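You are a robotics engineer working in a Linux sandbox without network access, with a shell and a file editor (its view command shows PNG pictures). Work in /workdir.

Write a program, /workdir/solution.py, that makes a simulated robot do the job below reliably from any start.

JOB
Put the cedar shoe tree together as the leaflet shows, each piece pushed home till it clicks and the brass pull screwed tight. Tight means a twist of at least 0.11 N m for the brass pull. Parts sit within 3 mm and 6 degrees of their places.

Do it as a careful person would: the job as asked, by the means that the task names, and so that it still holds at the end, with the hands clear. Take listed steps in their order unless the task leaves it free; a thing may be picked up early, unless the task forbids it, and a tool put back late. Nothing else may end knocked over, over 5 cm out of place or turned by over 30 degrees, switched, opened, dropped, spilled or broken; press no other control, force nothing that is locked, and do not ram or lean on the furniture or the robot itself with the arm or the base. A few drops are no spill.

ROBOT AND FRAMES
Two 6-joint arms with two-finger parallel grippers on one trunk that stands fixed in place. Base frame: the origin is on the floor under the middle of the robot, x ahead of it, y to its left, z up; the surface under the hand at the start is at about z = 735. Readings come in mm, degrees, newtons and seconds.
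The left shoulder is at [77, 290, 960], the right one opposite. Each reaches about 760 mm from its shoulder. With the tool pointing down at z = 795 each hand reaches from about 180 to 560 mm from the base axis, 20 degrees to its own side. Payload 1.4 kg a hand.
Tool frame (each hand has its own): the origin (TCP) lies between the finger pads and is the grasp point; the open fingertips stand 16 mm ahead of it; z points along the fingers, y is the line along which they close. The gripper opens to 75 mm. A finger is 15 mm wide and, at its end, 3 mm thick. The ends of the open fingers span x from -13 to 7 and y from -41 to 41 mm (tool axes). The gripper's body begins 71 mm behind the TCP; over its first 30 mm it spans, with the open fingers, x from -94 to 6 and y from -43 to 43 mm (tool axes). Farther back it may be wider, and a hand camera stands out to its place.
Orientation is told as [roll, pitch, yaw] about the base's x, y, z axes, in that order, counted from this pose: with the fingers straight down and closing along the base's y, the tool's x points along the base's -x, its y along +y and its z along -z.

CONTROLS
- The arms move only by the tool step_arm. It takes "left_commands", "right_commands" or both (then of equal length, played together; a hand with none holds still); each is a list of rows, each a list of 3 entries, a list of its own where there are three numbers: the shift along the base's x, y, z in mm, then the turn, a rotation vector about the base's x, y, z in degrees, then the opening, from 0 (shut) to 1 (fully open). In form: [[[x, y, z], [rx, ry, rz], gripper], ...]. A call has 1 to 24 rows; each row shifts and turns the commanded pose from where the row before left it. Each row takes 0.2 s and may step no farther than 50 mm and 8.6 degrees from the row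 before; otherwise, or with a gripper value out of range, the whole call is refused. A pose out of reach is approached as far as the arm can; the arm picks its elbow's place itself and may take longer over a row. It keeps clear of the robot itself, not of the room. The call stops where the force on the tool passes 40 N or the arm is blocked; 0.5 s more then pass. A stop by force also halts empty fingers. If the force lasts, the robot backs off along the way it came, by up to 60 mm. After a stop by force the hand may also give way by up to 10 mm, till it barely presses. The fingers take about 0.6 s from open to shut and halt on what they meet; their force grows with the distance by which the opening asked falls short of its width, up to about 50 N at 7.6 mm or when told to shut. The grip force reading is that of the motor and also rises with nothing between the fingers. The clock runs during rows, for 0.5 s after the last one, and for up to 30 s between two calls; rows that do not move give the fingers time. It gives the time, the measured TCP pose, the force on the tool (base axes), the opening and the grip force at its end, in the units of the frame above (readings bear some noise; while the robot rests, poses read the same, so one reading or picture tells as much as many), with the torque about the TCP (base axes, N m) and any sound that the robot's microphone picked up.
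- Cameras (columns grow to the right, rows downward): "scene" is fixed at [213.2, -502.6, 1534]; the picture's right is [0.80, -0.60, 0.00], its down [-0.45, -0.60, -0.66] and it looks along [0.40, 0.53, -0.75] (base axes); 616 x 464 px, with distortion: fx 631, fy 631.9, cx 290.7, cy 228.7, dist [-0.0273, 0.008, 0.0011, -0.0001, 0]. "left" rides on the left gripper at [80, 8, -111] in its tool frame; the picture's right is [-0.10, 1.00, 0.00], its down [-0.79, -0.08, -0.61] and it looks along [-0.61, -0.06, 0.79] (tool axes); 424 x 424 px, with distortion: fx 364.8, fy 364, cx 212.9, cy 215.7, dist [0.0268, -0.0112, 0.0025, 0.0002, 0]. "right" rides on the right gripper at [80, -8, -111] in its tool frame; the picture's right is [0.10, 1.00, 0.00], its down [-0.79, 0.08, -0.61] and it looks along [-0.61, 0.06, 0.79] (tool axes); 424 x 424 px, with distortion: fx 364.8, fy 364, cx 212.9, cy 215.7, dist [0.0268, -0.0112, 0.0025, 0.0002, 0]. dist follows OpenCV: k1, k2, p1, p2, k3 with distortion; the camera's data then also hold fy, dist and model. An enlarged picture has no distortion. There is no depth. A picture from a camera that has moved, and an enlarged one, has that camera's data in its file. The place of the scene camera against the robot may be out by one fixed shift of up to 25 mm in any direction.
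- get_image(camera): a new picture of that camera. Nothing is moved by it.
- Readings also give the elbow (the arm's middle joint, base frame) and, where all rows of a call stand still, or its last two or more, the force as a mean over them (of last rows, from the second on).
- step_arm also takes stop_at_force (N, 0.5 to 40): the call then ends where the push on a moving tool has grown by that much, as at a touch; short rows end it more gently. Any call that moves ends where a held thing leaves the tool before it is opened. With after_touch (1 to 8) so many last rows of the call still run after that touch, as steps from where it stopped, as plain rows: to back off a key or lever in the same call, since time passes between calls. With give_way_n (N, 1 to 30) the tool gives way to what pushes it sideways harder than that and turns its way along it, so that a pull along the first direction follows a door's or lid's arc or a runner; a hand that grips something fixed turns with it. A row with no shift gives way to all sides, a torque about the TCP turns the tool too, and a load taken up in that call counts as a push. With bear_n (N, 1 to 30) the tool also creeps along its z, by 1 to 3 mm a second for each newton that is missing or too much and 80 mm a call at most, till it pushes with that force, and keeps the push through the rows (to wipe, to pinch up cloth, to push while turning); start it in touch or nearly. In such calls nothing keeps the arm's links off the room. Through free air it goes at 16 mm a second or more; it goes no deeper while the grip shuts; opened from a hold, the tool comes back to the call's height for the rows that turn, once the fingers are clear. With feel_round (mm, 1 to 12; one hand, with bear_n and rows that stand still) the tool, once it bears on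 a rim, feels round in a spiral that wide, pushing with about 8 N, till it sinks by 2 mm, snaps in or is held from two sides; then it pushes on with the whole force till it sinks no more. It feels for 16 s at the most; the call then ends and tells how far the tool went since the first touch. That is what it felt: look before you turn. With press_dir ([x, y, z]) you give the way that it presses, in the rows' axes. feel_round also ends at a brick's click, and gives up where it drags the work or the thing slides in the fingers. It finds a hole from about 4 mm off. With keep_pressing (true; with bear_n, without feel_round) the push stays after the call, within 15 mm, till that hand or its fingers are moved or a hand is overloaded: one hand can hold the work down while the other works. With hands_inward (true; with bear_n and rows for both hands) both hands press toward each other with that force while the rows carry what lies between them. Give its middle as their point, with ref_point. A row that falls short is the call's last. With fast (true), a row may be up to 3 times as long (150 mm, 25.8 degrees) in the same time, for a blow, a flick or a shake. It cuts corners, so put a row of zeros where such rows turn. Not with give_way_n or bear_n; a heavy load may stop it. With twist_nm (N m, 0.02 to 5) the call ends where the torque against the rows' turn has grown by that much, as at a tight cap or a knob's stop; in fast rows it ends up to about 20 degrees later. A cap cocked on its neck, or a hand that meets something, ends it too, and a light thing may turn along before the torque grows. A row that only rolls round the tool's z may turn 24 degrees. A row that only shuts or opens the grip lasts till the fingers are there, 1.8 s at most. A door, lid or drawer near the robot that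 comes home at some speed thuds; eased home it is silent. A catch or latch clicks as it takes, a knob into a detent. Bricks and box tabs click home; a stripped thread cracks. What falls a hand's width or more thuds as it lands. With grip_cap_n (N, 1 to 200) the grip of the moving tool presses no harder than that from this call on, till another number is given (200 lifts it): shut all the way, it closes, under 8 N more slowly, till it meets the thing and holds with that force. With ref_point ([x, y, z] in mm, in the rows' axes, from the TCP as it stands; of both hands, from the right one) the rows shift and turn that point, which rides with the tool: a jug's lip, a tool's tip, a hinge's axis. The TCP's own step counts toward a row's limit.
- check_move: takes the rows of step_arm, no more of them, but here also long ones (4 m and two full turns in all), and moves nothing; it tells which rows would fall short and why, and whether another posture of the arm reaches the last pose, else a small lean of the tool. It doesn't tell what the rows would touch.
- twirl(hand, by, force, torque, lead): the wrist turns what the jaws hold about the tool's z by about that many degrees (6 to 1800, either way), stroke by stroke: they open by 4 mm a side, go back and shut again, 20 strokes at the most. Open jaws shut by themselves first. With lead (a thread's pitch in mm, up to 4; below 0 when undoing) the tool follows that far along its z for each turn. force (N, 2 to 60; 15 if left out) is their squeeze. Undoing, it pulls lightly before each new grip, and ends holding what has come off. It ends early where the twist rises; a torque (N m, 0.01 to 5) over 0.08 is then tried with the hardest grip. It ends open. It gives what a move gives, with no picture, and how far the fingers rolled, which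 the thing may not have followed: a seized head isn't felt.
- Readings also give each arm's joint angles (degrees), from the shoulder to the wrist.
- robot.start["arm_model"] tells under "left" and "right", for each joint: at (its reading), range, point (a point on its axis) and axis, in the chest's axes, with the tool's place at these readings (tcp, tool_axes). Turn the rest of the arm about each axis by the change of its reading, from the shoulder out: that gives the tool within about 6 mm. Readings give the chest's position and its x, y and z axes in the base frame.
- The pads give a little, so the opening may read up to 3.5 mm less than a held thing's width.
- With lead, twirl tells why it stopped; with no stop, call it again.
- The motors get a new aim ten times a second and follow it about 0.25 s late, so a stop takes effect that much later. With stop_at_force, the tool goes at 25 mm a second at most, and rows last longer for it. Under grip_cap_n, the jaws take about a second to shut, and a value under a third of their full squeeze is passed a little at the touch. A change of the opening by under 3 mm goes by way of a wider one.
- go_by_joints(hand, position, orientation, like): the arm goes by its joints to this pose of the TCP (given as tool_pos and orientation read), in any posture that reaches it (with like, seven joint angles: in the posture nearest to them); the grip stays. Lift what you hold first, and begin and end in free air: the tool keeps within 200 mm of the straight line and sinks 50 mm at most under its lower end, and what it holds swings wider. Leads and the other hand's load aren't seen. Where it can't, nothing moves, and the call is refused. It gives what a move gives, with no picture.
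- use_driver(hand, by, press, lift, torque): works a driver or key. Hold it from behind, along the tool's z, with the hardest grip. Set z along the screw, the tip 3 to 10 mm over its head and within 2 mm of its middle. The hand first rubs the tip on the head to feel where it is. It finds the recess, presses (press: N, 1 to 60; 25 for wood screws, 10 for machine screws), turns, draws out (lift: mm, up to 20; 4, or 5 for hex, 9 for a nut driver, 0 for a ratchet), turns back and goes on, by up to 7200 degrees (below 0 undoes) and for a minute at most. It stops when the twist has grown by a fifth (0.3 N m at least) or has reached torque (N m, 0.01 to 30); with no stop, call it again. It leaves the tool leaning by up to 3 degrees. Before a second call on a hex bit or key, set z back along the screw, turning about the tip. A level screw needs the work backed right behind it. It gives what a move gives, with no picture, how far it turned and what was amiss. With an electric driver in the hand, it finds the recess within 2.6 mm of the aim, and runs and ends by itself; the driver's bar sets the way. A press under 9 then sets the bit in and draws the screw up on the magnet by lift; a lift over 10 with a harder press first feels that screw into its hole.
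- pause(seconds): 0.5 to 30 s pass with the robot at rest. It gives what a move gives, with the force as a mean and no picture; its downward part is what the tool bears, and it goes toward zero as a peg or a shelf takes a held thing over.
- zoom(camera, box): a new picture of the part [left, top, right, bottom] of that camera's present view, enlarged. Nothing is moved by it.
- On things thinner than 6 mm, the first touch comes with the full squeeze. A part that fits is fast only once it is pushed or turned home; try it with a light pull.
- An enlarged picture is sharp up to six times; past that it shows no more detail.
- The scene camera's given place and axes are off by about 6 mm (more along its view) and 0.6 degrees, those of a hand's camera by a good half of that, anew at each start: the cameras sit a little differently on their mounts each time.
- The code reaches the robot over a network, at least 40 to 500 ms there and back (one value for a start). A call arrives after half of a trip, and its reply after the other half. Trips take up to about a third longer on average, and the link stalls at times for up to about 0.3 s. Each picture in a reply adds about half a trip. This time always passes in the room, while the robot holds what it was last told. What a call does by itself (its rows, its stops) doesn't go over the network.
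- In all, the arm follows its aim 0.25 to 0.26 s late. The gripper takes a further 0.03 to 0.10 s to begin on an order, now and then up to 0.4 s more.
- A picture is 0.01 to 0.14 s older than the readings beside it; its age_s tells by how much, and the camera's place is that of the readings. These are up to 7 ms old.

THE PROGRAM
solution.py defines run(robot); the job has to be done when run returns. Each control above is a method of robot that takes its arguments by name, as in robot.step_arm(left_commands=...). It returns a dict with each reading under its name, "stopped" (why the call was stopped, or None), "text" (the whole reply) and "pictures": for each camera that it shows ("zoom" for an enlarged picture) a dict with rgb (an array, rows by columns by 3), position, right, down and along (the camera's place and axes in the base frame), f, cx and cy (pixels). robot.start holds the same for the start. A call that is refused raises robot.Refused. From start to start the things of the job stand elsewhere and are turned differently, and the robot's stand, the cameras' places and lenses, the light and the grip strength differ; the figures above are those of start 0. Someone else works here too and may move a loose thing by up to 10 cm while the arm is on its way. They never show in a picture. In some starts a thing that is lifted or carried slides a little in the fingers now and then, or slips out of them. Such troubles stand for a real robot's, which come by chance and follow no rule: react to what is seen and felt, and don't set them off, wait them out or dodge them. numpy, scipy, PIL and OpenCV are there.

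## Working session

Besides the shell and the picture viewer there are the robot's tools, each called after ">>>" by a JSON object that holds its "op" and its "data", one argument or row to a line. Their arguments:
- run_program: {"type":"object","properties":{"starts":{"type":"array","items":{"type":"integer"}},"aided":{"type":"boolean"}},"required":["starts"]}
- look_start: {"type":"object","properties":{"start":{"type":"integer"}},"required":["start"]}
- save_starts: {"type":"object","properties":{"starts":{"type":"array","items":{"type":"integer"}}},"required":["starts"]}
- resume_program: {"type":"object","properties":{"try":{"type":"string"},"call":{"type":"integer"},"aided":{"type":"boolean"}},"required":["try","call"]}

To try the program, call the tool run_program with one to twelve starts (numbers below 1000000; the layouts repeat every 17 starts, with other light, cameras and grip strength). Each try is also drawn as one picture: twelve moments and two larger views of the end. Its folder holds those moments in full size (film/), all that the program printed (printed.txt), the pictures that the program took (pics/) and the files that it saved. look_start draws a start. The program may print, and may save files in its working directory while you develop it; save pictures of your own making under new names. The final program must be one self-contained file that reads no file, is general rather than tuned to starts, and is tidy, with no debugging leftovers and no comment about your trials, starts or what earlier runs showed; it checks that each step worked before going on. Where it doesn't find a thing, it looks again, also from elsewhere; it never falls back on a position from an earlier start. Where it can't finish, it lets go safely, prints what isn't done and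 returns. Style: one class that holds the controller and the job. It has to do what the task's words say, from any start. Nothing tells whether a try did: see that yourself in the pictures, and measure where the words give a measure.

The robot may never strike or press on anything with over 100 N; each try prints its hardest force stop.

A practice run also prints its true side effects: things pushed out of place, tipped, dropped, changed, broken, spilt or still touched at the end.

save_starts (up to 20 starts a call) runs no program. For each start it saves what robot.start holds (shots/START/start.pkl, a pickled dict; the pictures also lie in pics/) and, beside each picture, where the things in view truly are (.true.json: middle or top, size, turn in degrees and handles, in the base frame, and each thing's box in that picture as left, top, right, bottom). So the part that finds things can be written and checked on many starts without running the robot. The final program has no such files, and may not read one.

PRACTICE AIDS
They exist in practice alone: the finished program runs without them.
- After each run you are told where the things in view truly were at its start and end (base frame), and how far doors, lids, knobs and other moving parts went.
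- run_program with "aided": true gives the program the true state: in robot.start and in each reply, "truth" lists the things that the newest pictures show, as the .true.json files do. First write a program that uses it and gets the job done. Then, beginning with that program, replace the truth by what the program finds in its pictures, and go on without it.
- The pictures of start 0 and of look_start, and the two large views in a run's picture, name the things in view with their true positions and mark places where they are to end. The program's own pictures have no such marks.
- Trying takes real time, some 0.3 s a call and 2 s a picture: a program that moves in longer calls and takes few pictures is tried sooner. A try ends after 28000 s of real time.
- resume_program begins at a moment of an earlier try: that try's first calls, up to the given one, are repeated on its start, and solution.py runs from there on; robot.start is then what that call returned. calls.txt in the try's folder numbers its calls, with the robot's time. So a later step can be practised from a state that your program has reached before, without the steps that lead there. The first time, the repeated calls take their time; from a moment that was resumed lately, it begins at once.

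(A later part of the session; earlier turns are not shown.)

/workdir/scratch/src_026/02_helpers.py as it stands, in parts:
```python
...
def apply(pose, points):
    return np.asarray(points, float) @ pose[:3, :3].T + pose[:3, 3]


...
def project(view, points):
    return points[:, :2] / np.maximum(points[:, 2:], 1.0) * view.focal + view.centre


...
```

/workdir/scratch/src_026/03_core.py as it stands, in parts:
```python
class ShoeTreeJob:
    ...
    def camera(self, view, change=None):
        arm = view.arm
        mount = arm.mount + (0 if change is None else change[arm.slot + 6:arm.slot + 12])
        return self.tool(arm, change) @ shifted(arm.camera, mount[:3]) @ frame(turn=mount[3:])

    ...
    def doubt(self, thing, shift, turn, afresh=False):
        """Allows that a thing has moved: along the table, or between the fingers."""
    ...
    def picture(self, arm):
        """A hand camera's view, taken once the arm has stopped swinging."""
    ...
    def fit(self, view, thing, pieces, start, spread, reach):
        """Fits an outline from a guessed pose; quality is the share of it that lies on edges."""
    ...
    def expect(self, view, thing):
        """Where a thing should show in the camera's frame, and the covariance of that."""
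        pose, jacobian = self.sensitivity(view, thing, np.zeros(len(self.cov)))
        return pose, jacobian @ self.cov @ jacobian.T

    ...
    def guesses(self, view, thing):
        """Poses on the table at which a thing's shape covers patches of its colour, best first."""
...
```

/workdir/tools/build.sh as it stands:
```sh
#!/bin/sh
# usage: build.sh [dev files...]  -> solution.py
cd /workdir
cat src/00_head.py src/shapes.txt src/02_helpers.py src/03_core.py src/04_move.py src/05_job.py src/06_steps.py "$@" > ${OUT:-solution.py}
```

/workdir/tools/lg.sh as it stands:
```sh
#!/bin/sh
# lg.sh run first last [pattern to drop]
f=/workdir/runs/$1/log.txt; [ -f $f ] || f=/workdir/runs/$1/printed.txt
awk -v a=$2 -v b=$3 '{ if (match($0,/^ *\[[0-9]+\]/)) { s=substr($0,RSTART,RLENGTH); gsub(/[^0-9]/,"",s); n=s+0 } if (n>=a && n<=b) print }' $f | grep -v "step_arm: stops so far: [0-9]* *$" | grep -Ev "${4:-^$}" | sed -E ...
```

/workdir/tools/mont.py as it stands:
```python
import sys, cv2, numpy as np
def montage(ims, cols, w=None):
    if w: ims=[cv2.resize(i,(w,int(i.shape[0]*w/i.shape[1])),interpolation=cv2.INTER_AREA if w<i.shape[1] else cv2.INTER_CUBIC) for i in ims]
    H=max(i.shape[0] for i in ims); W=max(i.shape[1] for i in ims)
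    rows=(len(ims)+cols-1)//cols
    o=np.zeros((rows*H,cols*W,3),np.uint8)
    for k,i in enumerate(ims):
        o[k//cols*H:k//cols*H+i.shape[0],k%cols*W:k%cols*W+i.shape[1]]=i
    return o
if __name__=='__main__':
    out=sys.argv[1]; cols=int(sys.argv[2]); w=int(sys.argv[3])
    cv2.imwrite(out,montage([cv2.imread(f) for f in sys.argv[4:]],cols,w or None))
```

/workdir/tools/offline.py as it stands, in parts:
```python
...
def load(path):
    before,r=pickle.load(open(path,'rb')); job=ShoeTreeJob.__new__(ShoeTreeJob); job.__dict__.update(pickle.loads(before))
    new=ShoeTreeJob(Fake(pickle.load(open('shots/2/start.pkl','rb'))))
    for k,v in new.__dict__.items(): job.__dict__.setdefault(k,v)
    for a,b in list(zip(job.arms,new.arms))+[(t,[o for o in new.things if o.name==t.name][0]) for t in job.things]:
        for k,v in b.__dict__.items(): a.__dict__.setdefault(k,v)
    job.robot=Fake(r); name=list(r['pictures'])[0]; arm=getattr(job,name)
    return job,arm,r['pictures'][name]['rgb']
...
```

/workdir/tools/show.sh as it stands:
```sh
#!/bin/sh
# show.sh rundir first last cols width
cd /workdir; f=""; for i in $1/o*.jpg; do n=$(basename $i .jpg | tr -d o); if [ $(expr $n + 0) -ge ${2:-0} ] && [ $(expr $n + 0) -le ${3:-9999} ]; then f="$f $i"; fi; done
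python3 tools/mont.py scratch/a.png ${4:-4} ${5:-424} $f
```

View /workdir/scratch/a.png

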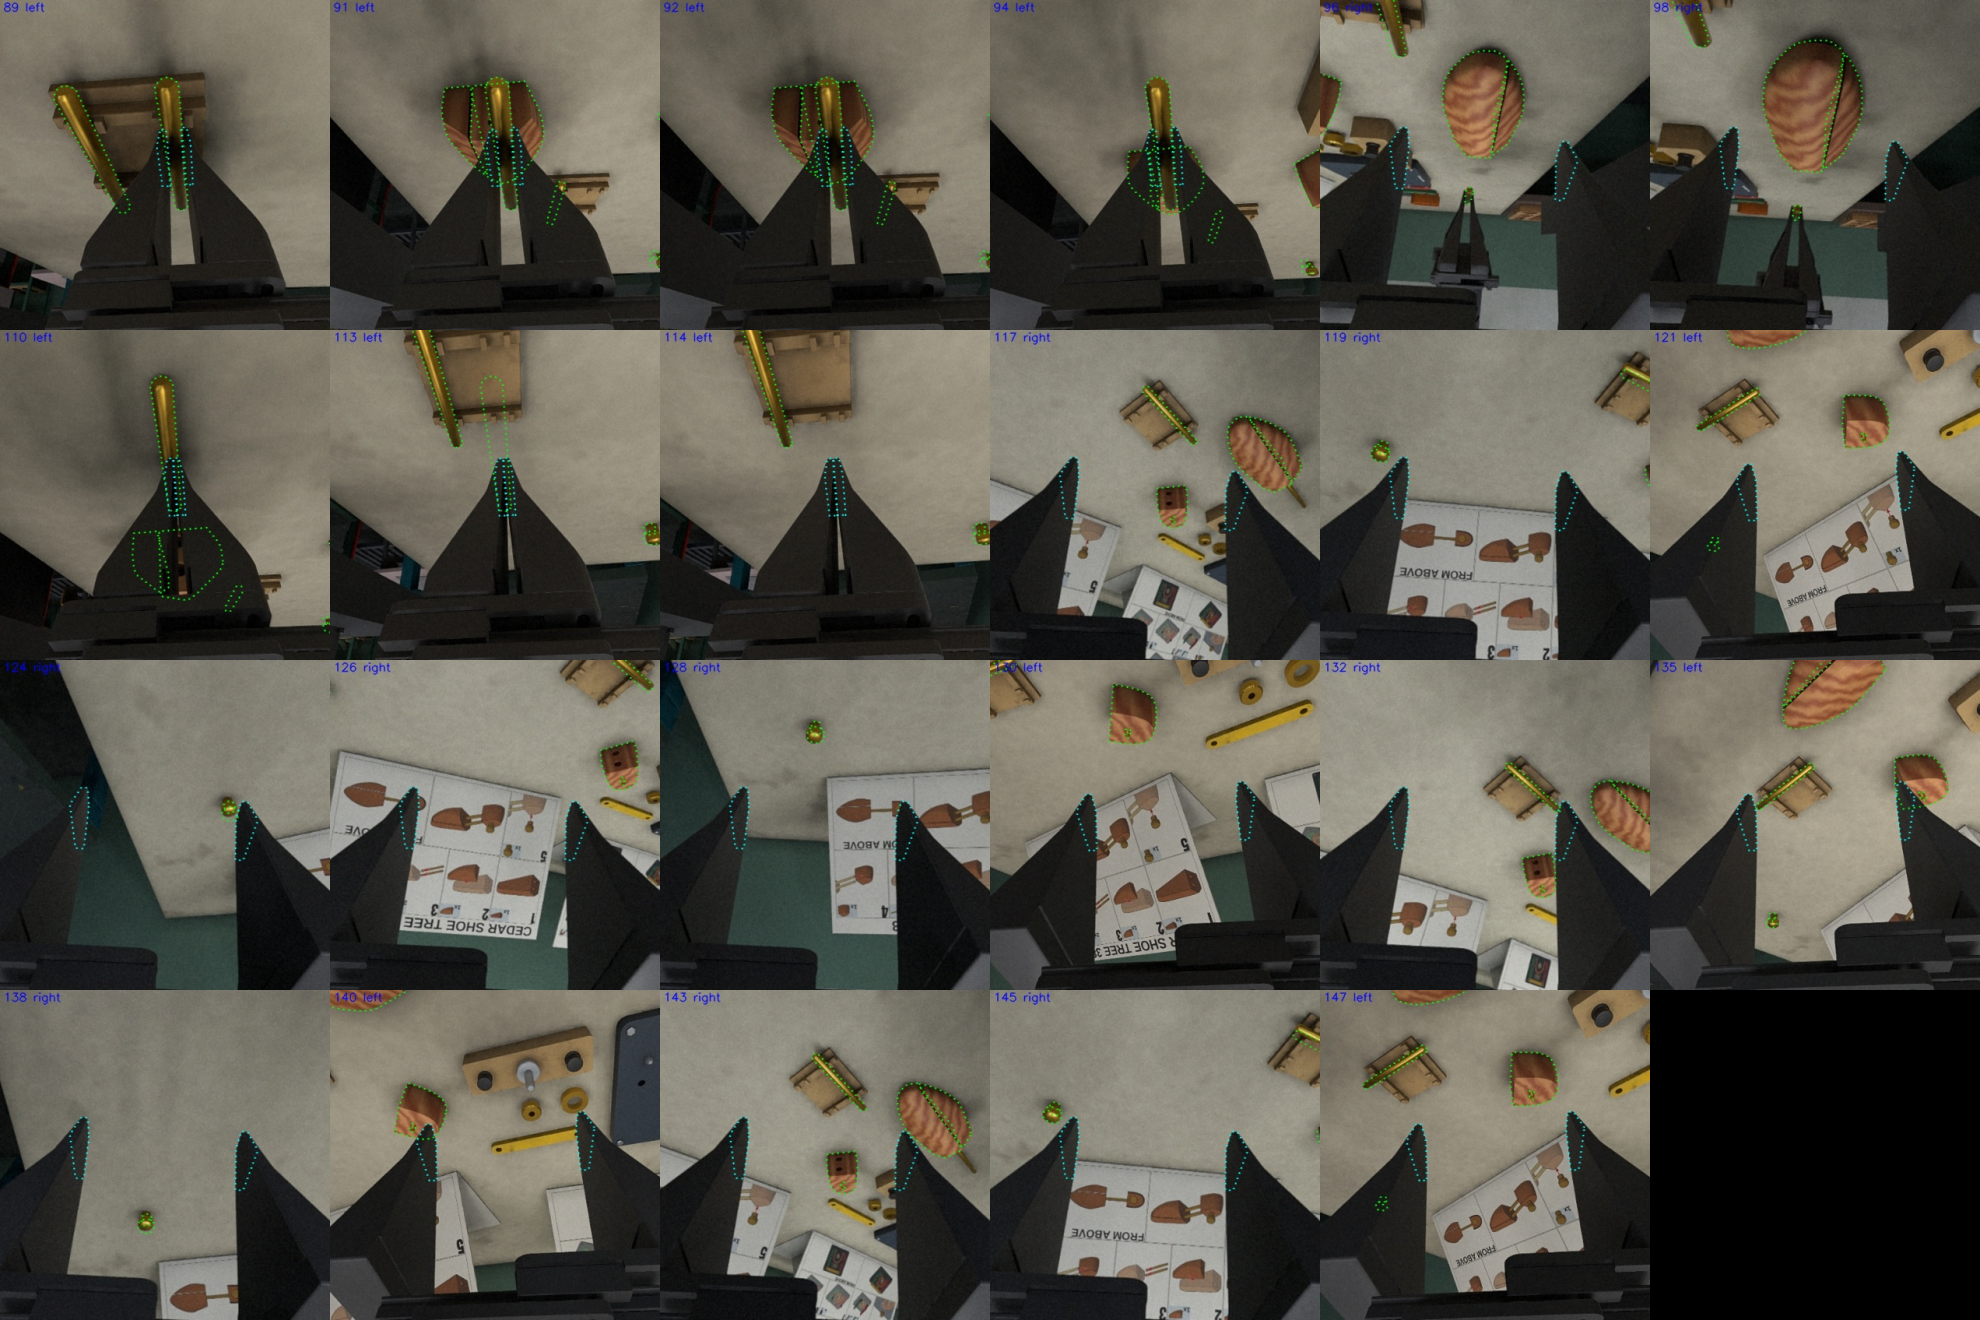

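```bash
cd /workdir; grep -n "Trouble\|CHECKP" runs/026_start25/log.txt | cut -c1-200; W=200 tools/lg.sh 026_start25 14 50 "track left"
```

```text
20:[5] CHECKPOINT side_wing t 10.1
40:Trouble with the side wing: the right arm was stopped (stopped in row 9 (right hand): the held thing left the tool; the commanded pose is now the measured one).
160:[97] CHECKPOINT first_tube t 160.7
244:[157] CHECKPOINT second_tube t 278.5
302:[203] CHECKPOINT heel_block t 350.4
320:Trouble with the heel block: the heel block could not be gripped.
339:Trouble with the heel block: the heel block could not be gripped.
386:[271] CHECKPOINT brass_pull t 470.5
404:Trouble with the brass pull: the brass pull is out of reach.
420:Trouble with the brass pull: the brass pull is out of reach.
434:Trouble with the brass pull: the brass pull is out of reach.
458:    raise Trouble(f"the {thing.name} is out of reach")
483:[304] CHECKPOINT end t 539.2
[14] move right to [605.1 -234.2 755.7] miss [0.3 -1.4 2.8 0. 0.3 -0.2]
[15] gap right 0 -> 52.6 force 37.5
[16] track right toe block held: True q=[0.69, 0.92] shown=0.73 n=165 [-2.8 -0.8 0.9 -7. 0.4 0.2] vs truth [9.4 2.3 -1.1] 
[16] PUT toe block [328. -80. 735.] -90
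 [17] step_arm: stopped in row 9 (right hand): the held thing left the tool
Trouble with the side wing: the right arm was stopped (stopped in row 9 (right hand): the held thing left the tool
[17] RECOVER
[18] track right toe block held: False q=[0.0, 0.04] shown=0.54 n=121 
[18] detect right toe block: False 
[18] track right side wing: True q=[0.97] shown=0.25 n=58 [0. 0.7 0.5 0.1 -0. 0.] vs truth [8.5 0.9 0.] 
[18] track right first tube: True q=[0.85] shown=0.54 n=60 [-0.6 -1.9 -0.5 -0.1 0.1 -0.1] 
[18] track right second tube: True q=[0.87] shown=0.94 n=109 [0.3 -0.2 0.5 -0.1 0. 0.] 
[19] track right toe block held: False q=[0.0, 0.04] shown=0.55 n=123 
[19] detect right toe block: False 
[19] track right side wing: True q=[0.97] shown=0.25 n=59 [0.2 -0. -0. 0. 0. -0.] vs truth [9.1 0.3 0.] 
[19] track right first tube: True q=[0.86] shown=0.54 n=60 [0.1 -0.1 -0. -0. 0. 0.] 
[19] track right second tube: True q=[0.91] shown=0.95 n=110 [-0. -0.2 -0.1 -0. -0. 0.] 
[20] move right to [298.6 -300. 940.9] miss [1.2 -1. -4. -0.2 -0.1 -0.1]
[21] move right to [298.6 -300. 940.9] miss [-0.1 0.3 0.4 -0. -0.2 -0.]
[22] move right to [362.6 -280. 998.6] miss [1.9 0.3 -2. -0. 0.5 0.1]
[23] detect right toe block: True (array([601.7, -194.4, 735.]), -95) vs truth [14. -3.2 0.] 
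[23] track right side wing: True q=[1.0] shown=1.00 n=118 [3.6 2.2 -0.3 0.1 -0. -0.4] vs truth [9.3 0.4 0.] 
[23] track right first tube: True q=[0.86] shown=1.00 n=85 [0.1 0.7 -0.8 0. -0.1 0.2] 
[23] track right second tube: True q=[0.94] shown=1.00 n=91 [0.1 -0.3 0.1 -0. 0. 0.2] 
[23] wing misfit [39.9 -66.7 0. 0. 0. 25.6]
[23] PICK right toe block
[24] move right to [596. -292.9 834.3] miss [0.9 0.4 1.7 -0.5 -0.4 -0.]
[25] track right toe block: False q=[0.0, 0.01] shown=1.00 n=238 
[25] detect right toe block: True (array([613.9, -236.3, 735.]), -93) vs truth [6.5 1.1 0.] 
[25] track right side wing: True q=[0.96] shown=0.86 n=174 [-2.6 -3. 1. -0.4 0.2 -0.2] vs truth [8.6 0.6 0.] 
[25] track right heel block: True q=[0.91] shown=0.56 n=57 [0.4 -0.6 -0.7 0.1 -0.1 0.1] vs truth [14.2 3.4 0.] 
[26] move right to [609.4 -339.6 833.6] miss [-0.8 0.4 -2.7 -0.5 0.2 -0.2]
[27] track right toe block: True q=[0.68, 0.68] shown=1.00 n=237 [0.3 0.5 0.8 0.1 -0. 0.1] vs truth [9.5 -0.8 0.] 
[27] track right side wing: True q=[0.93] shown=0.84 n=158 [0.1 0.3 -0.1 0. -0. 0.1] vs truth [8.8 0.7 0.] 
[28] move right to [615.5 -301.5 806.2] miss [-0.1 0.7 -0.6 -0.1 0.1 0.1]
[29] track right toe block: True q=[0.9] shown=0.77 n=186 [0.2 -0. -0.2 -0. -0. -0.] vs truth [9.5 -0.5 0.] 
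[29] track right side wing: True q=[0.92] shown=0.50 n=93 [0.2 -0.1 -0.1 0. -0. 0.1] vs truth [8.9 0.6 0.] 
[30] move right to [616.2 -299.6 801.6] miss [-0.4 1.3 -2.5 -0.2 0.3 -0.1]
[31] move right to [623.7 -281.3 755.7] miss [1.4 0.2 3.2 0.1 0. -0.]
[32] move right to [623.7 -281.3 755.7] miss [1.2 0.1 3.7 -0.1 -0.5 0.]
[33] move right to [623.7 -281.3 755.7] miss [1.4 -1.4 3.4 0. -0. -0.2]
[34] gap right 0 -> 52.3 force 36.9
[35] track right toe block held: True q=[0.63, 0.89] shown=0.72 n=161 [-1. -0.2 0.5 -6.9 0.1 -0.4] vs truth [9.6 0.2 -0.8] 
[35] PUT toe block [328. -80. 735.] -90
[37] move right to [337.3 -125.2 826.4] miss [-6. -2.3 -4.3 -0.5 0.8 -0.1]
[38] track right toe block held: True q=[0.89] shown=0.72 n=161 [0.3 -0.3 0.2 -0.5 -0.2 0.2] vs truth [10.6 5.3 -1.2] 
[39] move right to [337.2 -125.1 768.2] miss [-4.6 -2.5 -2. -0.3 0.7 -0.1]
[40] track right toe block held: True q=[0.89] shown=0.72 n=163 [0.2 -0.2 0. -0.3 -0.3 0.1] vs truth [10.9 5.3 -1.8] 
[41] move right to [337.2 -125. 756.1] miss [-2.9 -1.2 0.6 -0.2 0.4 0.1]
[42] gap right 68.3 -> 68.2 force 0.0
[43] move right to [329. -148.4 812.8] miss [1. 1.1 2.8 -0. -0.8 -0.2]
[44] move right to [326.6 -183.7 838.3] miss [0.1 -0.8 0.7 -0.2 -0.1 0.1]
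[45] track right toe block: True q=[0.79, 0.79] shown=1.00 n=241 [1.7 1.1 0.8 -0.2 0.1 0.] vs truth [11.8 4.4 0.] 
[45] track right heel block: True q=[0.98] shown=0.36 n=46 [-0.8 0.9 0.4 -0. 0.1 -0.1] vs truth [14. 3.6 0.] 
[45] PICK right side wing
[46] move right to [528.2 -320.6 840.7] miss [2.4 -0.1 -2.2 0.5 -0.7 -0.1]
[47] track right side wing: True q=[0.92] shown=1.00 n=207 [0. -1.4 -1.4 -0.2 0. 0.3] vs truth [8.7 0.8 0.] 
[48] move right to [519.1 -287.4 808.6] miss [0.4 -0.1 -1. 0.1 -0. 0.1]
[49] track right side wing: True q=[0.98] shown=0.89 n=188 [-1.1 0.9 0.4 0.2 -0. 0.2] vs truth [8.6 0.8 0.] 
[49] track right first tube: True q=[0.86] shown=0.84 n=78 [0.2 -0.6 -0. -0.1 -0. -0.] 
[49] track right second tube: True q=[0.96] shown=0.90 n=83 [-0.2 0.1 -0.1 0. -0. -0.] 
[50] move right to [518.8 -286.3 803.8] miss [-0.6 -0.1 -3.6 0.2 0.1 -0.1]
```

```bash
cd /workdir; W=180 tools/lg.sh 026_start25 203 304 "track right|thrust"
```

```text
[203] move right to [298.6 -300. 940.9] miss [3.7 0.4 -0.8 0.1 0.3 0.2]
[203] CHECKPOINT heel_block t 350.4
[203] PICK left heel block
[204] move left to [561.1 84.9 844.6] miss [-2. 0.3 2.5 0.2 -0.1 -0.3]
[205] track left heel block: True q=[1.0] shown=1.00 n=198 [2.6 -0.9 -1.1 -0. -0.4 0.3] vs truth [13.4 2.4 0.] 
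[206] move left to [544.1 55.1 818.5] miss [0.5 0.7 1.3 -0.1 0. -0.2]
[207] track left toe block: True q=[0.84] shown=0.21 n=57 [-1.6 1.4 -2. 0.2 0.4 0.1] vs truth [10.5 1.5 0.] 
[207] track left heel block: True q=[0.94] shown=1.00 n=205 [1.8 0.8 0.8 0.2 0.2 -0.1] vs truth [12.8 2.6 0.] 
[208] move left to [543.4 53.6 813.8] miss [-0.8 2. -2.5 -0.1 0.5 -0.]
[209] move left to [542.9 34.8 762.] miss [0.5 -0.5 2. -0.2 0.3 -0.1]
[210] move left to [542.9 34.8 762.] miss [0.1 -0.7 -0.6 0. -0.1 0.2]
[211] gap left 0 -> 51.1 force 39.1
[212] track left heel block held: None q=[0.43, 0.65] shown=0.88 n=171 
[212] detect left heel block: False 
[213] track left heel block held: None q=[0.43, 0.64] shown=0.92 n=180 
[213] detect left heel block: False 
[214] gap left 72 -> 72.2 force 0.2
[215] move left to [544.7 54. 822.4] miss [1.4 0. 0.9 0. -0.6 0.]
[216] move left to [561.4 84.1 850.] miss [-1.1 1.9 -2.8 0.5 0.1 0.2]
Trouble with the heel block: the heel block could not be gripped.
[216] RECOVER
[218] move left to [298.6 300. 940.9] miss [-1.6 -2.2 -1.1 -0.4 -0.4 0.2]
[218] PICK left heel block
[219] move left to [559.5 85.4 844.6] miss [-1.2 -0.2 0.9 0.1 -0. -0.1]
[220] track left heel block: True q=[1.0] shown=1.00 n=201 [0.4 -3.2 0.2 0.1 -0.4 1.1] vs truth [11.7 2.9 0.] 
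[221] move left to [540. 58.4 818.5] miss [1.1 0. -2. 0. 0.1 -0.2]
[222] track left toe block: True q=[0.97] shown=0.19 n=53 [-0.8 0.4 -1.2 0.1 0.3 -0.1] vs truth [11.3 2.4 0.] 
[222] track left heel block: True q=[0.92] shown=1.00 n=204 [-1.5 0.2 0.4 0.1 -0. 0.1] vs truth [11.6 2.5 0.] 
[223] move left to [539.9 56.3 813.8] miss [1. -0.6 2.3 -0.1 -0.1 0.1]
[224] move left to [539.8 37.6 762.] miss [0.2 0. -0.4 -0.1 -0.1 -0.1]
[225] gap left 0 -> 51.1 force 37.4
[226] track left heel block held: None q=[0.39, 0.64] shown=0.88 n=171 
[226] detect left heel block: False 
[227] track left heel block held: None q=[0.41, 0.65] shown=0.88 n=171 
[227] detect left heel block: False 
[228] gap left 72 -> 72.2 force 0.1
[229] move left to [542. 57.2 821.6] miss [0.4 1.5 -3.7 0.3 0.1 -0.1]
[230] move left to [557.6 89. 844.5] miss [0.3 0.2 -2.5 0.3 0.1 0.1]
Trouble with the heel block: the heel block could not be gripped.
[230] RECOVER
[232] move left to [298.6 300. 940.9] miss [-0.9 -1.8 -0.2 -0.5 -0.7 0.1]
[232] PICK left heel block
[233] move left to [556.2 79. 849.4] miss [1.3 1.9 4.2 0.1 -0.2 -0.2]
[234] track left heel block: True q=[0.97] shown=1.00 n=198 [1.1 -1.8 0.1 0. -0.3 -0.5] vs truth [11.5 1.4 0.] 
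[235] move left to [539.7 51.9 820.6] miss [-0.8 1. -1.1 0.2 0.4 -0.1]
[236] track left toe block: True q=[0.97] shown=0.18 n=50 [-0.7 0.5 -0.2 0. 0.1 0.1] vs truth [11.4 2.5 0.] 
[236] track left heel block: True q=[0.96] shown=1.00 n=204 [-0.9 0.2 0.5 0.1 -0.1 0.1] vs truth [11. 0.3 0.] 
[237] move left to [539.1 49.6 815.8] miss [-0.8 2.5 -4.1 0.2 0.6 -0.1]
[238] move left to [538.3 35.9 762.5] miss [0.4 -1.2 0.5 -0.2 -0.2 -0.2]
[239] move left to [538.3 35.9 762.5] miss [0.4 1. -0.6 -0.1 -0. 0.3]
[240] move left to [538.3 35.9 762.5] miss [0.4 -1.2 -0.3 0. 0. -0.1]
[241] gap left 0 -> 51.5 force 37.0
[242] track left heel block held: True q=[0.44, 0.72] shown=0.89 n=177 [1.3 -1.8 1.3 -6.8 -1.1 0.2] vs truth [10.7 -1.3 0.] 
[243] move left to [321.7 71.2 826.] miss [-1.6 -0.5 -3.2 -0.1 0.3 -0.]
[244] track left heel block held: True q=[0.88] shown=0.76 n=149 [-0.1 -0.1 -0.3 0. 0.3 -0.2] vs truth [11.5 1.9 -0.4] 
[245] move right to [327.1 -263.6 838.1] miss [-0.7 -0.9 -0.5 -0.4 -0. -0.1]
[247] move right to [326.6 -216.5 818.] miss [-1.7 0.5 0.1 -0.1 -0.1 0.1]
[249] move right to [326.7 -213.7 814.1] miss [-1.4 0.8 -0.7 0.1 0.3 -0.1]
[250] move right to [326.5 -186. 778.6] miss [0.9 -0.7 1.4 0. -0.1 0.1]
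[251] move right to [326.5 -186. 778.6] miss [-0.1 -0.3 0.1 0. -0. 0.1]
[253] move left to [321.4 53.7 762.6] miss [-1.6 -0.9 0.3 -0. 0.1 0.1]
[254] move left to [321.4 53.7 762.6] miss [-0.4 0.3 0.3 -0.1 0.1 0.2]
[255] track left heel block held: True q=[0.87] shown=0.84 n=165 [0. -0. -0.2 0. 0.1 -0.1] vs truth [10.3 2.1 1.6] 
[255] track left toe block: True q=[1.0] shown=0.25 n=60 [1.5 0.1 1. 0.3 -0.2 0.1] vs truth [11.1 1.7 0.] 
[256] move left to [321.1 31.5 762.3] miss [0.5 -0.1 0.8 -0. 0. -0.1]
[257] track left heel block held: True q=[0.87] shown=0.71 n=140 [-0. 0. -0. 0. 0.1 0.] vs truth [10.1 1.5 1.5] 
 [264] step_arm: heard: snap 
[267] gap left 67.5 -> 67.5 force 0.1
[268] move left to [313.7 20.2 822.1] miss [2.2 -1.2 0.2 -0.2 -0.3 0.1]
[269] move left to [312.4 50.6 851.3] miss [-0.3 1.2 -0.9 0.1 -0.4 0.1]
[270] move right to [325.5 -187.4 815.9] miss [0.7 2.1 0.6 0.4 -0.2 0.1]
[271] move right to [298.6 -300. 940.9] miss [3. 1.3 -0.9 0.2 0.3 0.2]
[271] CHECKPOINT brass_pull t 470.5
[271] PICK left brass pull
[273] move left to [512.3 105.3 807.] miss [-2.3 0.9 2.2 0.2 0.2 -0.3]
[274] track left brass pull: False q=[0.47, 0.46] shown=1.00 n=61 
[274] detect left brass pull: False 
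[275] move left to [354.4 226.3 998.5] miss [-2.8 0.7 -0.1 0.2 -0.5 -0.1]
[277] move right to [342. -221.3 984.9] miss [1. 0.8 -0.1 -0.2 0.2 0.1]
[278] detect right brass pull: True (array([577.2, 181.7, 742.4]), -160) 
[279] move right to [298.6 -300. 940.9] miss [-0.9 -1.7 0.9 -0.2 -0.3 -0.1]
[280] move left to [482. 132.3 807.1] miss [0.1 0.8 -2.1 0.3 0.2 -0.2]
[281] track left brass pull: False q=[0.12, 0.19] shown=0.72 n=44 
[281] detect left brass pull: False 
[282] move left to [353.3 224.8 997.4] miss [-0.4 1.1 2. -0.1 -0.5 -0.]
[284] move right to [342. -221.3 984.9] miss [0.5 1.3 0.5 0.1 0.2 0.1]
[285] detect right brass pull: True (array([558.7, 188. , 742.4]), -80) 
[286] move right to [298.6 -300. 940.9] miss [-0.4 -0.4 0.4 0. -0.2 -0.2]
Trouble with the brass pull: the brass pull is out of reach.
[286] RECOVER
[287] move left to [298.6 300. 940.9] miss [-0.9 -1. 0.2 -0.3 0.3 -0.3]
[288] move left to [353.1 222.4 998.1] miss [-1.9 -0.9 -1.4 0.3 0.3 -0.1]
[289] track left toe block: None q=[0.0] shown=0.00 n=0 
[289] detect left toe block: False 
[289] detect left brass pull: True (array([536.7, 187.3, 735.]), 0) 
[289] PICK left brass pull
[290] move left to [515.1 199.8 854.] miss [0.4 3.1 -0.1 -0.2 -0.1 0.2]
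[291] track left brass pull: False q=[0.11, 0.09] shown=1.00 n=63 
[291] detect left brass pull: False 
[292] move left to [351.5 231. 993.] miss [0.3 -0.5 1.2 -0.1 -0.1 0.1]
[294] move right to [342. -221.3 984.9] miss [-0.5 1.1 -1.6 0. 0.3 0.1]
[295] detect right brass pull: True (array([557.7, 186.4, 742.4]), -80) 
[296] move right to [298.6 -300. 940.9] miss [-0. -1.6 -0.4 -0.1 -0.2 -0.2]
Trouble with the brass pull: the brass pull is out of reach.
[296] RECOVER
[297] move left to [298.6 300. 940.9] miss [-0.1 0.1 -1.2 -0.1 0.4 0.1]
[298] move left to [352.6 221.2 997.9] miss [0.6 -0.4 0.4 -0.1 0.1 -0.1]
[299] track left toe block: None q=[0.0] shown=0.00 n=0 
[299] detect left toe block: False 
[300] move right to [342. -221.3 984.9] miss [1.3 0.6 -0.5 -0. 0.3 0.2]
[301] detect right brass pull: True (array([554.6, 184.3, 742.4]), -80) 
[301] PICK left brass pull
[302] move right to [298.6 -300. 940.9] miss [0.1 0.4 0.1 -0. -0.5 -0.1]
[303] move left to [550.1 209.1 843.9] miss [0.7 3.3 0.1 -0.1 0. 0.2]
[304] track left brass pull: False q=[0.46, 0.26] shown=1.00 n=71 
[304] detect left brass pull: True (array([555.7, 196.9, 735.]), 0) 
Trouble with the brass pull: the brass pull is out of reach.
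[304] RECOVER
Traceback (most recent call last):
 File "solution.py", line 1447, in attempt
 step()
 ~~~~^^
 File "solution.py", line 1382, in fit_pull
 self.ready_pull()
 ~~~~~~~~~~~~~~~^^
 File "solution.py", line 1131, in ready_pull
 if not any(self.relay_pull(arm, *way) for way in ways for arm in self.arms[::-1]):
 ~~~^^^^^^^^^^^^^^^^^^^^^^^^^^^^^^^^^^^^^^^^^^^^^^^^^^^^^^^^^^^^^^^^^^^^^^^
 File "solution.py", line 1131, in <genexpr>
 if not any(self.relay_pull(arm, *way) for way in ways for arm in self.arms[::-1]):
 ~~~~~~~~~~~~~~~^^^^^^^^^^^
 File "solution.py", line 1116, in relay_pull
 self.pick(arm, pull, grip)
 ~~~~~~~~~^^^^^^^^^^^^^^^^^
 File "solution.py", line 1578, in pick
 s.say('PICK', arm.name, thing.name); return super().pick(arm, thing, grip)
 ~~~~~~~~~~~~^^^^^^^^^^^^^^^^^^
 File "solution.py", line 985, in pick
 grasp = self.close_in(arm, thing, grip)
 File "solution.py", line 964, in close_in
 raise Trouble(f"the {thing.name} is out of reach")
RuntimeError: the brass pull is out of reach

During handling of the above exception, another exception occurred:

Traceback (most recent call last):
 File "solution.py", line 1559, in run
 try: experiment(job)
 ~~~~~~~~~~^^^^^
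 File "solution.py", line 1591, in experiment
 j.run()
 ~~~~~^^
 File "solution.py", line 1462, in run
 while steps and self.attempt(*steps[0]):
 ~~~~~~~~~~~~^^^^^^^^^^^
 File "solution.py", line 1572, in attempt
 s.flush(); s.point(part.name.replace(' ', '_')); return super().attempt(part, step)
 ~~~~~~~~~~~~~~~^^^^^^^^^^^^
 File "solution.py", line 1450, in attempt
 self.recover()
 ~~~~~~~~~~~~^^
 File "solution.py", line 1575, in recover
 if (s.robot.last['t'] > 800 or s.mishaps > 5) and among(s.pull, s.things): raise ValueError('dev limit')
 ^^^^^^^^^^^^^^^^^^^^^^^^^^^^^
ValueError: dev limit
[304] CHECKPOINT end t 539.2
```

```bash
cd /workdir; tools/show.sh runs/026_start25 203 304 7 280
```

```text
(no output)
```

View /workdir/scratch/a.png

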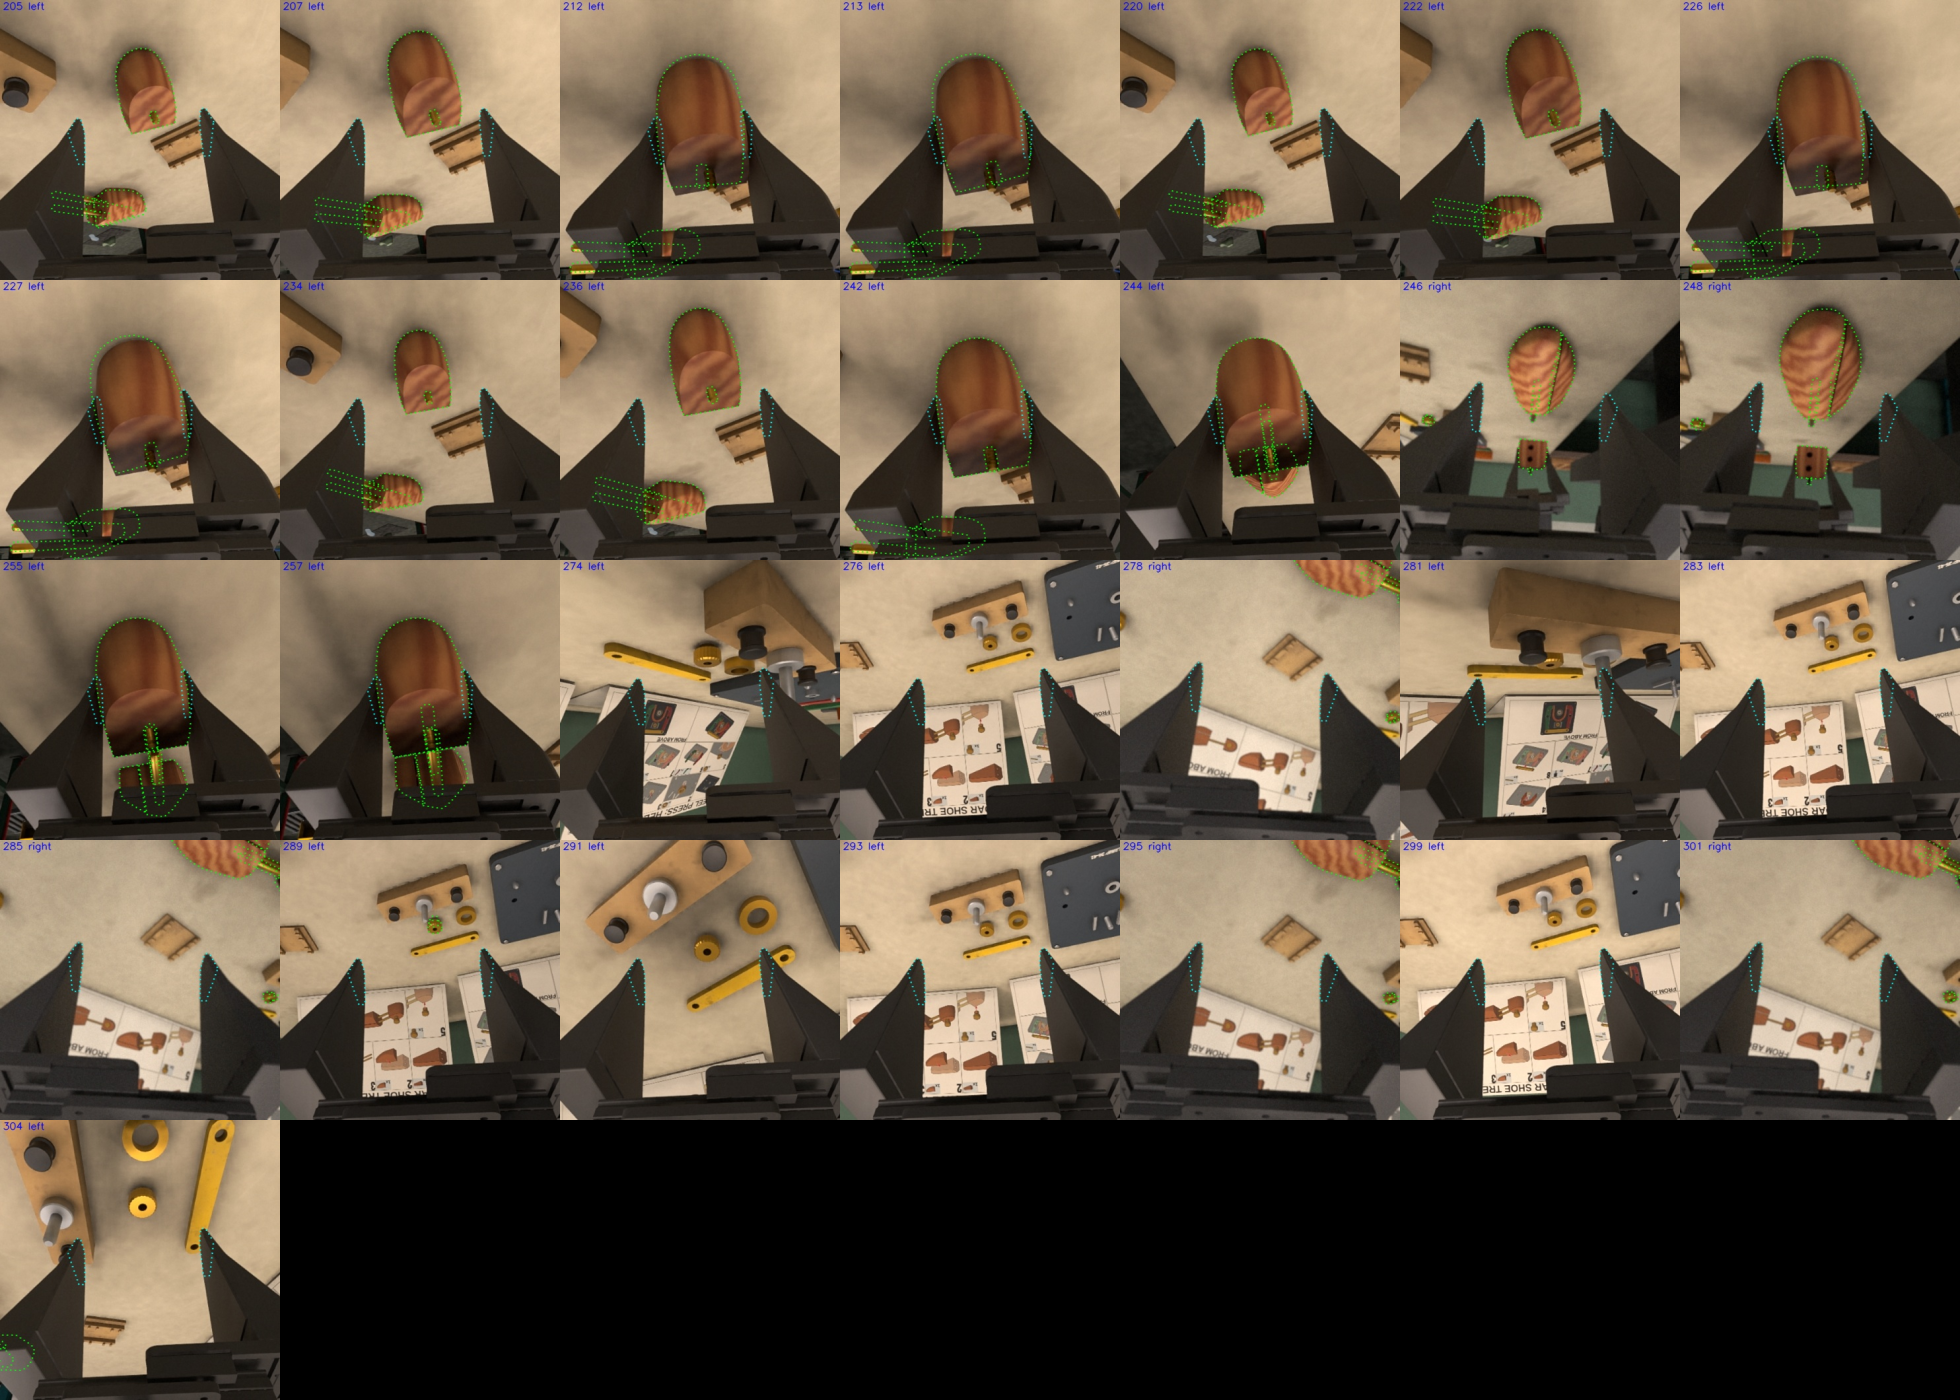

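```bash
cd /workdir; head -20 runs/026_start25/log.txt | cut -c1-170; cat > scratch/t22.py <<'EOF'
import sys,glob; sys.path.insert(0,'tools')
from offline import *
crops=[[],[]]
for d in sorted(glob.glob('runs/026_start*')):
    st=int(d.split('start')[1]); T={}
    for c in('scene','left','right'):
        for t in json.load(open(f'shots/{st%17}/pics/000_{c}.true.json'))['things']: T[t['name']]=t
    fs=sorted(glob.glob(d+'/v*.pkl')); fs=fs[:3]+([f for f in fs if 276<=int(f[-7:-4])<=304] if st==25 else [])
    for f in fs:
        job,arm,rgb=load(f); view=job.picture(arm); pull=job.pull; pull.pose=None; pull.holder=None
        res={}
        for pose in job.guesses(view,pull):
            pull.pose=pose; job.doubt(pull,6,8,afresh=True); fit=job.fit(view,pull,pull.pieces,*job.expect(view,pull),5.0)
            if fit.quality<0.5: continue
            W=job.camera(view)@fit.pose; c=apply(W,pull.middle)
            name=min(T,key=lambda n:np.linalg.norm(np.array(T[n]['centre'][:2])-c[:2]))
            if np.linalg.norm(np.array(T[name]['centre'][:2])-c[:2])>45: name='?'
            k=(name,'up' if pose[2,2]>.9 else 'fallen')
            if k not in res or res[k][0]<fit.quality: res[k]=(round(fit.quality,2),round(fit.strain,1),round(fit.shown,2),project(view,apply(fit.pose,[pull.middle]))[0],int(fit.pose[2,3]))
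        print(f[5:],{k:(float(v[0]),float(v[1]),float(v[2]),v[4]) for k,v in res.items()})
        for name in('brass pull','knurled nut'):
            v=[v for k,v in res.items() if k[0]==name]
            if v: crops[name!='brass pull'].append(cv2.resize(cv2.getRectSubPix(np.ascontiguousarray(rgb[...,::-1]),(56,56),tuple(v[0][3])),(140,140),interpolation=cv2.INTER_CUBIC))
rows=[]
for c in crops:
    c=c[:24]; c+=[np.zeros((140,140,3),np.uint8)]*(24-len(c)); rows+=[np.hstack(c[:12]),np.hstack(c[12:])]
cv2.imwrite('scratch/a.png',np.vstack(rows))
EOF
python3 scratch/t22.py | grep -v '{}'
```

```text
[1] move left to [298.6 300.  940.9] miss [-2.5  1.  -0.6  0.2  0.2  0.1]
[2] move right to [ 342.  -221.3  984.9] miss [-0.1  1.   0.9  0.  -0.  -0.1]
[3] track right fingers: True q=[0.87] shown=0.67 n=111 [ 1.6  1.7  2.  -0.2  0.1  0.1] 
[3] detect right toe block: True (array([ 599.6, -190.7,  735. ]), -91) vs truth [13.   0.1  0. ] 
[3] detect right side wing: True (array([ 533.1, -226.5,  735. ]), -68) vs truth [14.4 -0.   0. ] 
[3] detect right first tube: True (array([ 533. , -114.6,  753. ]), -108) 
[3] detect right second tube: True (array([ 494.1, -102.7,  753. ]), -108) 
[3] detect right brass pull: True (array([583.7, 192.9, 742.4]), -120) 
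[4] move left to [318.2 158.  986.8] miss [ 0.6 -2.5 -0.5  0.1  0.  -0.1]
[5] track left fingers: True q=[0.83, 0.83] shown=0.63 n=103 [-1.8 -0.7  2.3 -0.1 -0.   0.1] 
[5] track left toe block: False q=[0.0, 0.0] shown=0.35 n=27  
[5] detect left toe block: False  
[5] track left side wing: None q=[0.0] shown=0.00 n=0  
[5] detect left side wing: True (array([ 529.5, -222.1,  735. ]), -68) vs truth [11.6  4.3  0. ] 
[5] detect left heel block: True (array([533.1,  14.2, 735. ]), -127) vs truth [15.2  3.4  0. ] 
[5] track left first tube: True q=[1.0] shown=0.42 n=31 [ 2.7  2.8 -1.6 -0.1  0.2 -0.4] 
[5] track left second tube: True q=[0.99] shown=0.68 n=53 [ 0.1  0.4 -0.3  0.1  0.1 -0.4] 
[5] track left brass pull: False q=[0.2, 0.33] shown=1.00 n=39  
[5] detect left brass pull: False  
[5] CHECKPOINT side_wing t 10.1
026_start11/v003.pkl {('brass pull', 'fallen'): (0.91, 1.6, 1.0, 493), ('brass pull', 'up'): (1.0, 1.5, 1.0, 504), ('knurled nut', 'fallen'): (1.0, 0.1, 0.46, 577)}
026_start11/v005.pkl {('knurled nut', 'fallen'): (0.6, 0.7, 1.0, 399), ('knurled nut', 'up'): (0.65, 0.1, 1.0, 388)}
026_start11/v008.pkl {('tie bar', 'fallen'): (0.65, 0.2, 1.0, 561), ('?', 'fallen'): (0.5, 0.4, 1.0, 580), ('knurled nut', 'fallen'): (0.73, 0.3, 0.46, 644)}
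026_start18/v003.pkl {('brass pull', 'fallen'): (0.9, 1.1, 1.0, 420), ('brass pull', 'up'): (1.0, 0.1, 1.0, 429)}
026_start18/v005.pkl {('?', 'fallen'): (0.55, 0.1, 1.0, 480), ('tie bar', 'fallen'): (0.9, 0.1, 0.5, 416), ('tie bar', 'up'): (0.67, 0.2, 0.52, 404)}
026_start18/v008.pkl {('height ring', 'fallen'): (0.62, 0.5, 1.0, 629), ('tie bar', 'fallen'): (0.58, 0.3, 1.0, 540)}
026_start2/v003.pkl {('tie bar', 'fallen'): (0.55, 0.1, 0.71, 564)}
026_start2/v005.pkl {('knurled nut', 'up'): (0.62, 1.4, 1.0, 407), ('knurled nut', 'fallen'): (0.63, 0.4, 1.0, 405)}
026_start2/v008.pkl {('brass pull', 'up'): (1.0, 0.6, 1.0, 387), ('brass pull', 'fallen'): (0.56, 0.9, 1.0, 375)}
026_start23/v004.pkl {('brass pull', 'fallen'): (0.96, 2.1, 1.0, 526), ('brass pull', 'up'): (1.0, 1.0, 1.0, 539)}
026_start23/v007.pkl {('brass pull', 'fallen'): (0.75, 4.6, 0.68, 268), ('brass pull', 'up'): (0.91, 2.3, 0.68, 280), ('height ring', 'fallen'): (0.79, 0.3, 0.58, 637), ('knurled nut', 'fallen'): (0.81, 1.8, 0.58, 630)}
026_start24/v005.pkl {('knurled nut', 'fallen'): (0.94, 0.5, 0.42, 395)}
026_start24/v008.pkl {('brass pull', 'fallen'): (0.83, 1.2, 1.0, 420), ('brass pull', 'up'): (1.0, 0.3, 1.0, 432)}
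026_start25/v003.pkl {('?', 'fallen'): (0.91, 0.1, 0.53, 533)}
026_start25/v005.pkl {('?', 'fallen'): (0.56, 0.2, 1.0, 440), ('?', 'up'): (0.69, 1.4, 1.0, 420)}
026_start25/v008.pkl {('?', 'fallen'): (0.65, 0.9, 0.77, 533), ('?', 'up'): (0.61, 0.1, 0.71, 535)}
026_start25/v276.pkl {('?', 'fallen'): (0.58, 0.3, 1.0, 462), ('?', 'up'): (0.63, 0.9, 1.0, 447)}
026_start25/v278.pkl {('?', 'fallen'): (0.9, 0.7, 0.7, 562), ('?', 'up'): (0.64, 0.4, 0.8, 548), ('tie bar', 'fallen'): (0.6, 0.5, 0.43, 609)}
026_start25/v283.pkl {('?', 'fallen'): (0.67, 1.7, 1.0, 462), ('?', 'up'): (0.72, 1.9, 1.0, 445)}
026_start25/v285.pkl {('?', 'fallen'): (0.77, 0.3, 0.81, 556), ('?', 'up'): (0.63, 0.4, 1.0, 551), ('tie bar', 'fallen'): (1.0, 0.9, 0.46, 615)}
026_start25/v289.pkl {('?', 'fallen'): (0.58, 0.5, 1.0, 465), ('?', 'up'): (0.75, 1.6, 1.0, 446)}
026_start25/v291.pkl {('?', 'up'): (0.65, 2.7, 1.0, 249)}
026_start25/v293.pkl {('?', 'fallen'): (0.65, 1.2, 1.0, 457), ('?', 'up'): (0.73, 1.6, 1.0, 439)}
026_start25/v295.pkl {('?', 'fallen'): (0.91, 0.5, 0.78, 553), ('?', 'up'): (0.53, 0.4, 0.94, 548), ('tie bar', 'fallen'): (1.0, 1.0, 0.46, 612)}
026_start25/v299.pkl {('?', 'fallen'): (0.66, 1.0, 1.0, 448), ('?', 'up'): (0.74, 1.1, 1.0, 434)}
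026_start25/v301.pkl {('?', 'fallen'): (0.78, 0.6, 1.0, 558), ('?', 'up'): (0.68, 0.3, 1.0, 546), ('tie bar', 'fallen'): (1.0, 0.7, 0.46, 610)}
026_start25/v304.pkl {('?', 'up'): (0.81, 2.2, 1.0, 220)}
026_start27/v003.pkl {('brass pull', 'up'): (1.0, 0.5, 1.0, 442), ('brass pull', 'fallen'): (0.85, 1.0, 1.0, 432)}
026_start27/v005.pkl {('knurled nut', 'up'): (0.54, 0.3, 1.0, 381), ('knurled nut', 'fallen'): (0.54, 1.5, 0.88, 370), ('tie bar', 'fallen'): (0.57, 0.3, 1.0, 374)}
026_start3/v003.pkl {('brass pull', 'up'): (0.98, 0.1, 1.0, 363), ('brass pull', 'fallen'): (0.58, 1.3, 1.0, 346)}
026_start3/v005.pkl {('brass pull', 'fallen'): (0.86, 4.1, 1.0, 450), ('brass pull', 'up'): (1.0, 4.3, 1.0, 463)}
026_start3/v008.pkl {('tie bar', 'fallen'): (0.74, 0.4, 0.79, 548)}
026_start30/v002.pkl {('brass pull', 'up'): (0.98, 0.3, 1.0, 391), ('brass pull', 'fallen'): (0.68, 0.7, 1.0, 383)}
026_start30/v004.pkl {('last pin', 'up'): (0.8, 0.9, 1.0, 353), ('last pin', 'fallen'): (0.53, 2.9, 1.0, 358), ('knurled nut', 'fallen'): (0.74, 0.3, 1.0, 345), ('brass pull', 'fallen'): (0.89, 1.8, 0.95, 468)}
026_start30/v007.pkl {('knurled nut', 'fallen'): (0.79, 1.2, 0.58, 606)}
026_start32/v003.pkl {('brass pull', 'fallen'): (0.77, 2.0, 1.0, 504), ('brass pull', 'up'): (0.81, 1.5, 1.0, 518)}
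026_start32/v005.pkl {('brass pull', 'fallen'): (1.0, 0.3, 1.0, 535), ('knurled nut', 'up'): (0.65, 0.4, 0.73, 360), ('knurled nut', 'fallen'): (0.59, 1.9, 0.63, 348), ('brass pull', 'up'): (1.0, 0.2, 1.0, 548)}
026_start32/v008.pkl {('knurled nut', 'fallen'): (0.54, 0.8, 1.0, 585), ('brass pull', 'fallen'): (0.97, 2.6, 1.0, 287), ('brass pull', 'up'): (1.0, 0.5, 1.0, 304), ('knurled nut', 'up'): (0.55, 0.0, 1.0, 592)}
026_start33/v005.pkl {('?', 'up'): (0.7, 0.2, 1.0, 376), ('?', 'fallen'): (0.53, 1.5, 1.0, 378)}
026_start5/v003.pkl {('brass pull', 'up'): (1.0, 0.7, 1.0, 348), ('brass pull', 'fallen'): (0.5, 1.0, 1.0, 340)}
026_start5/v005.pkl {('knurled nut', 'fallen'): (0.58, 1.9, 1.0, 370), ('knurled nut', 'up'): (0.79, 2.4, 1.0, 361)}
026_start5/v008.pkl {('?', 'fallen'): (0.72, 0.3, 0.62, 528), ('tie bar', 'fallen'): (0.55, 0.3, 0.63, 541)}
```

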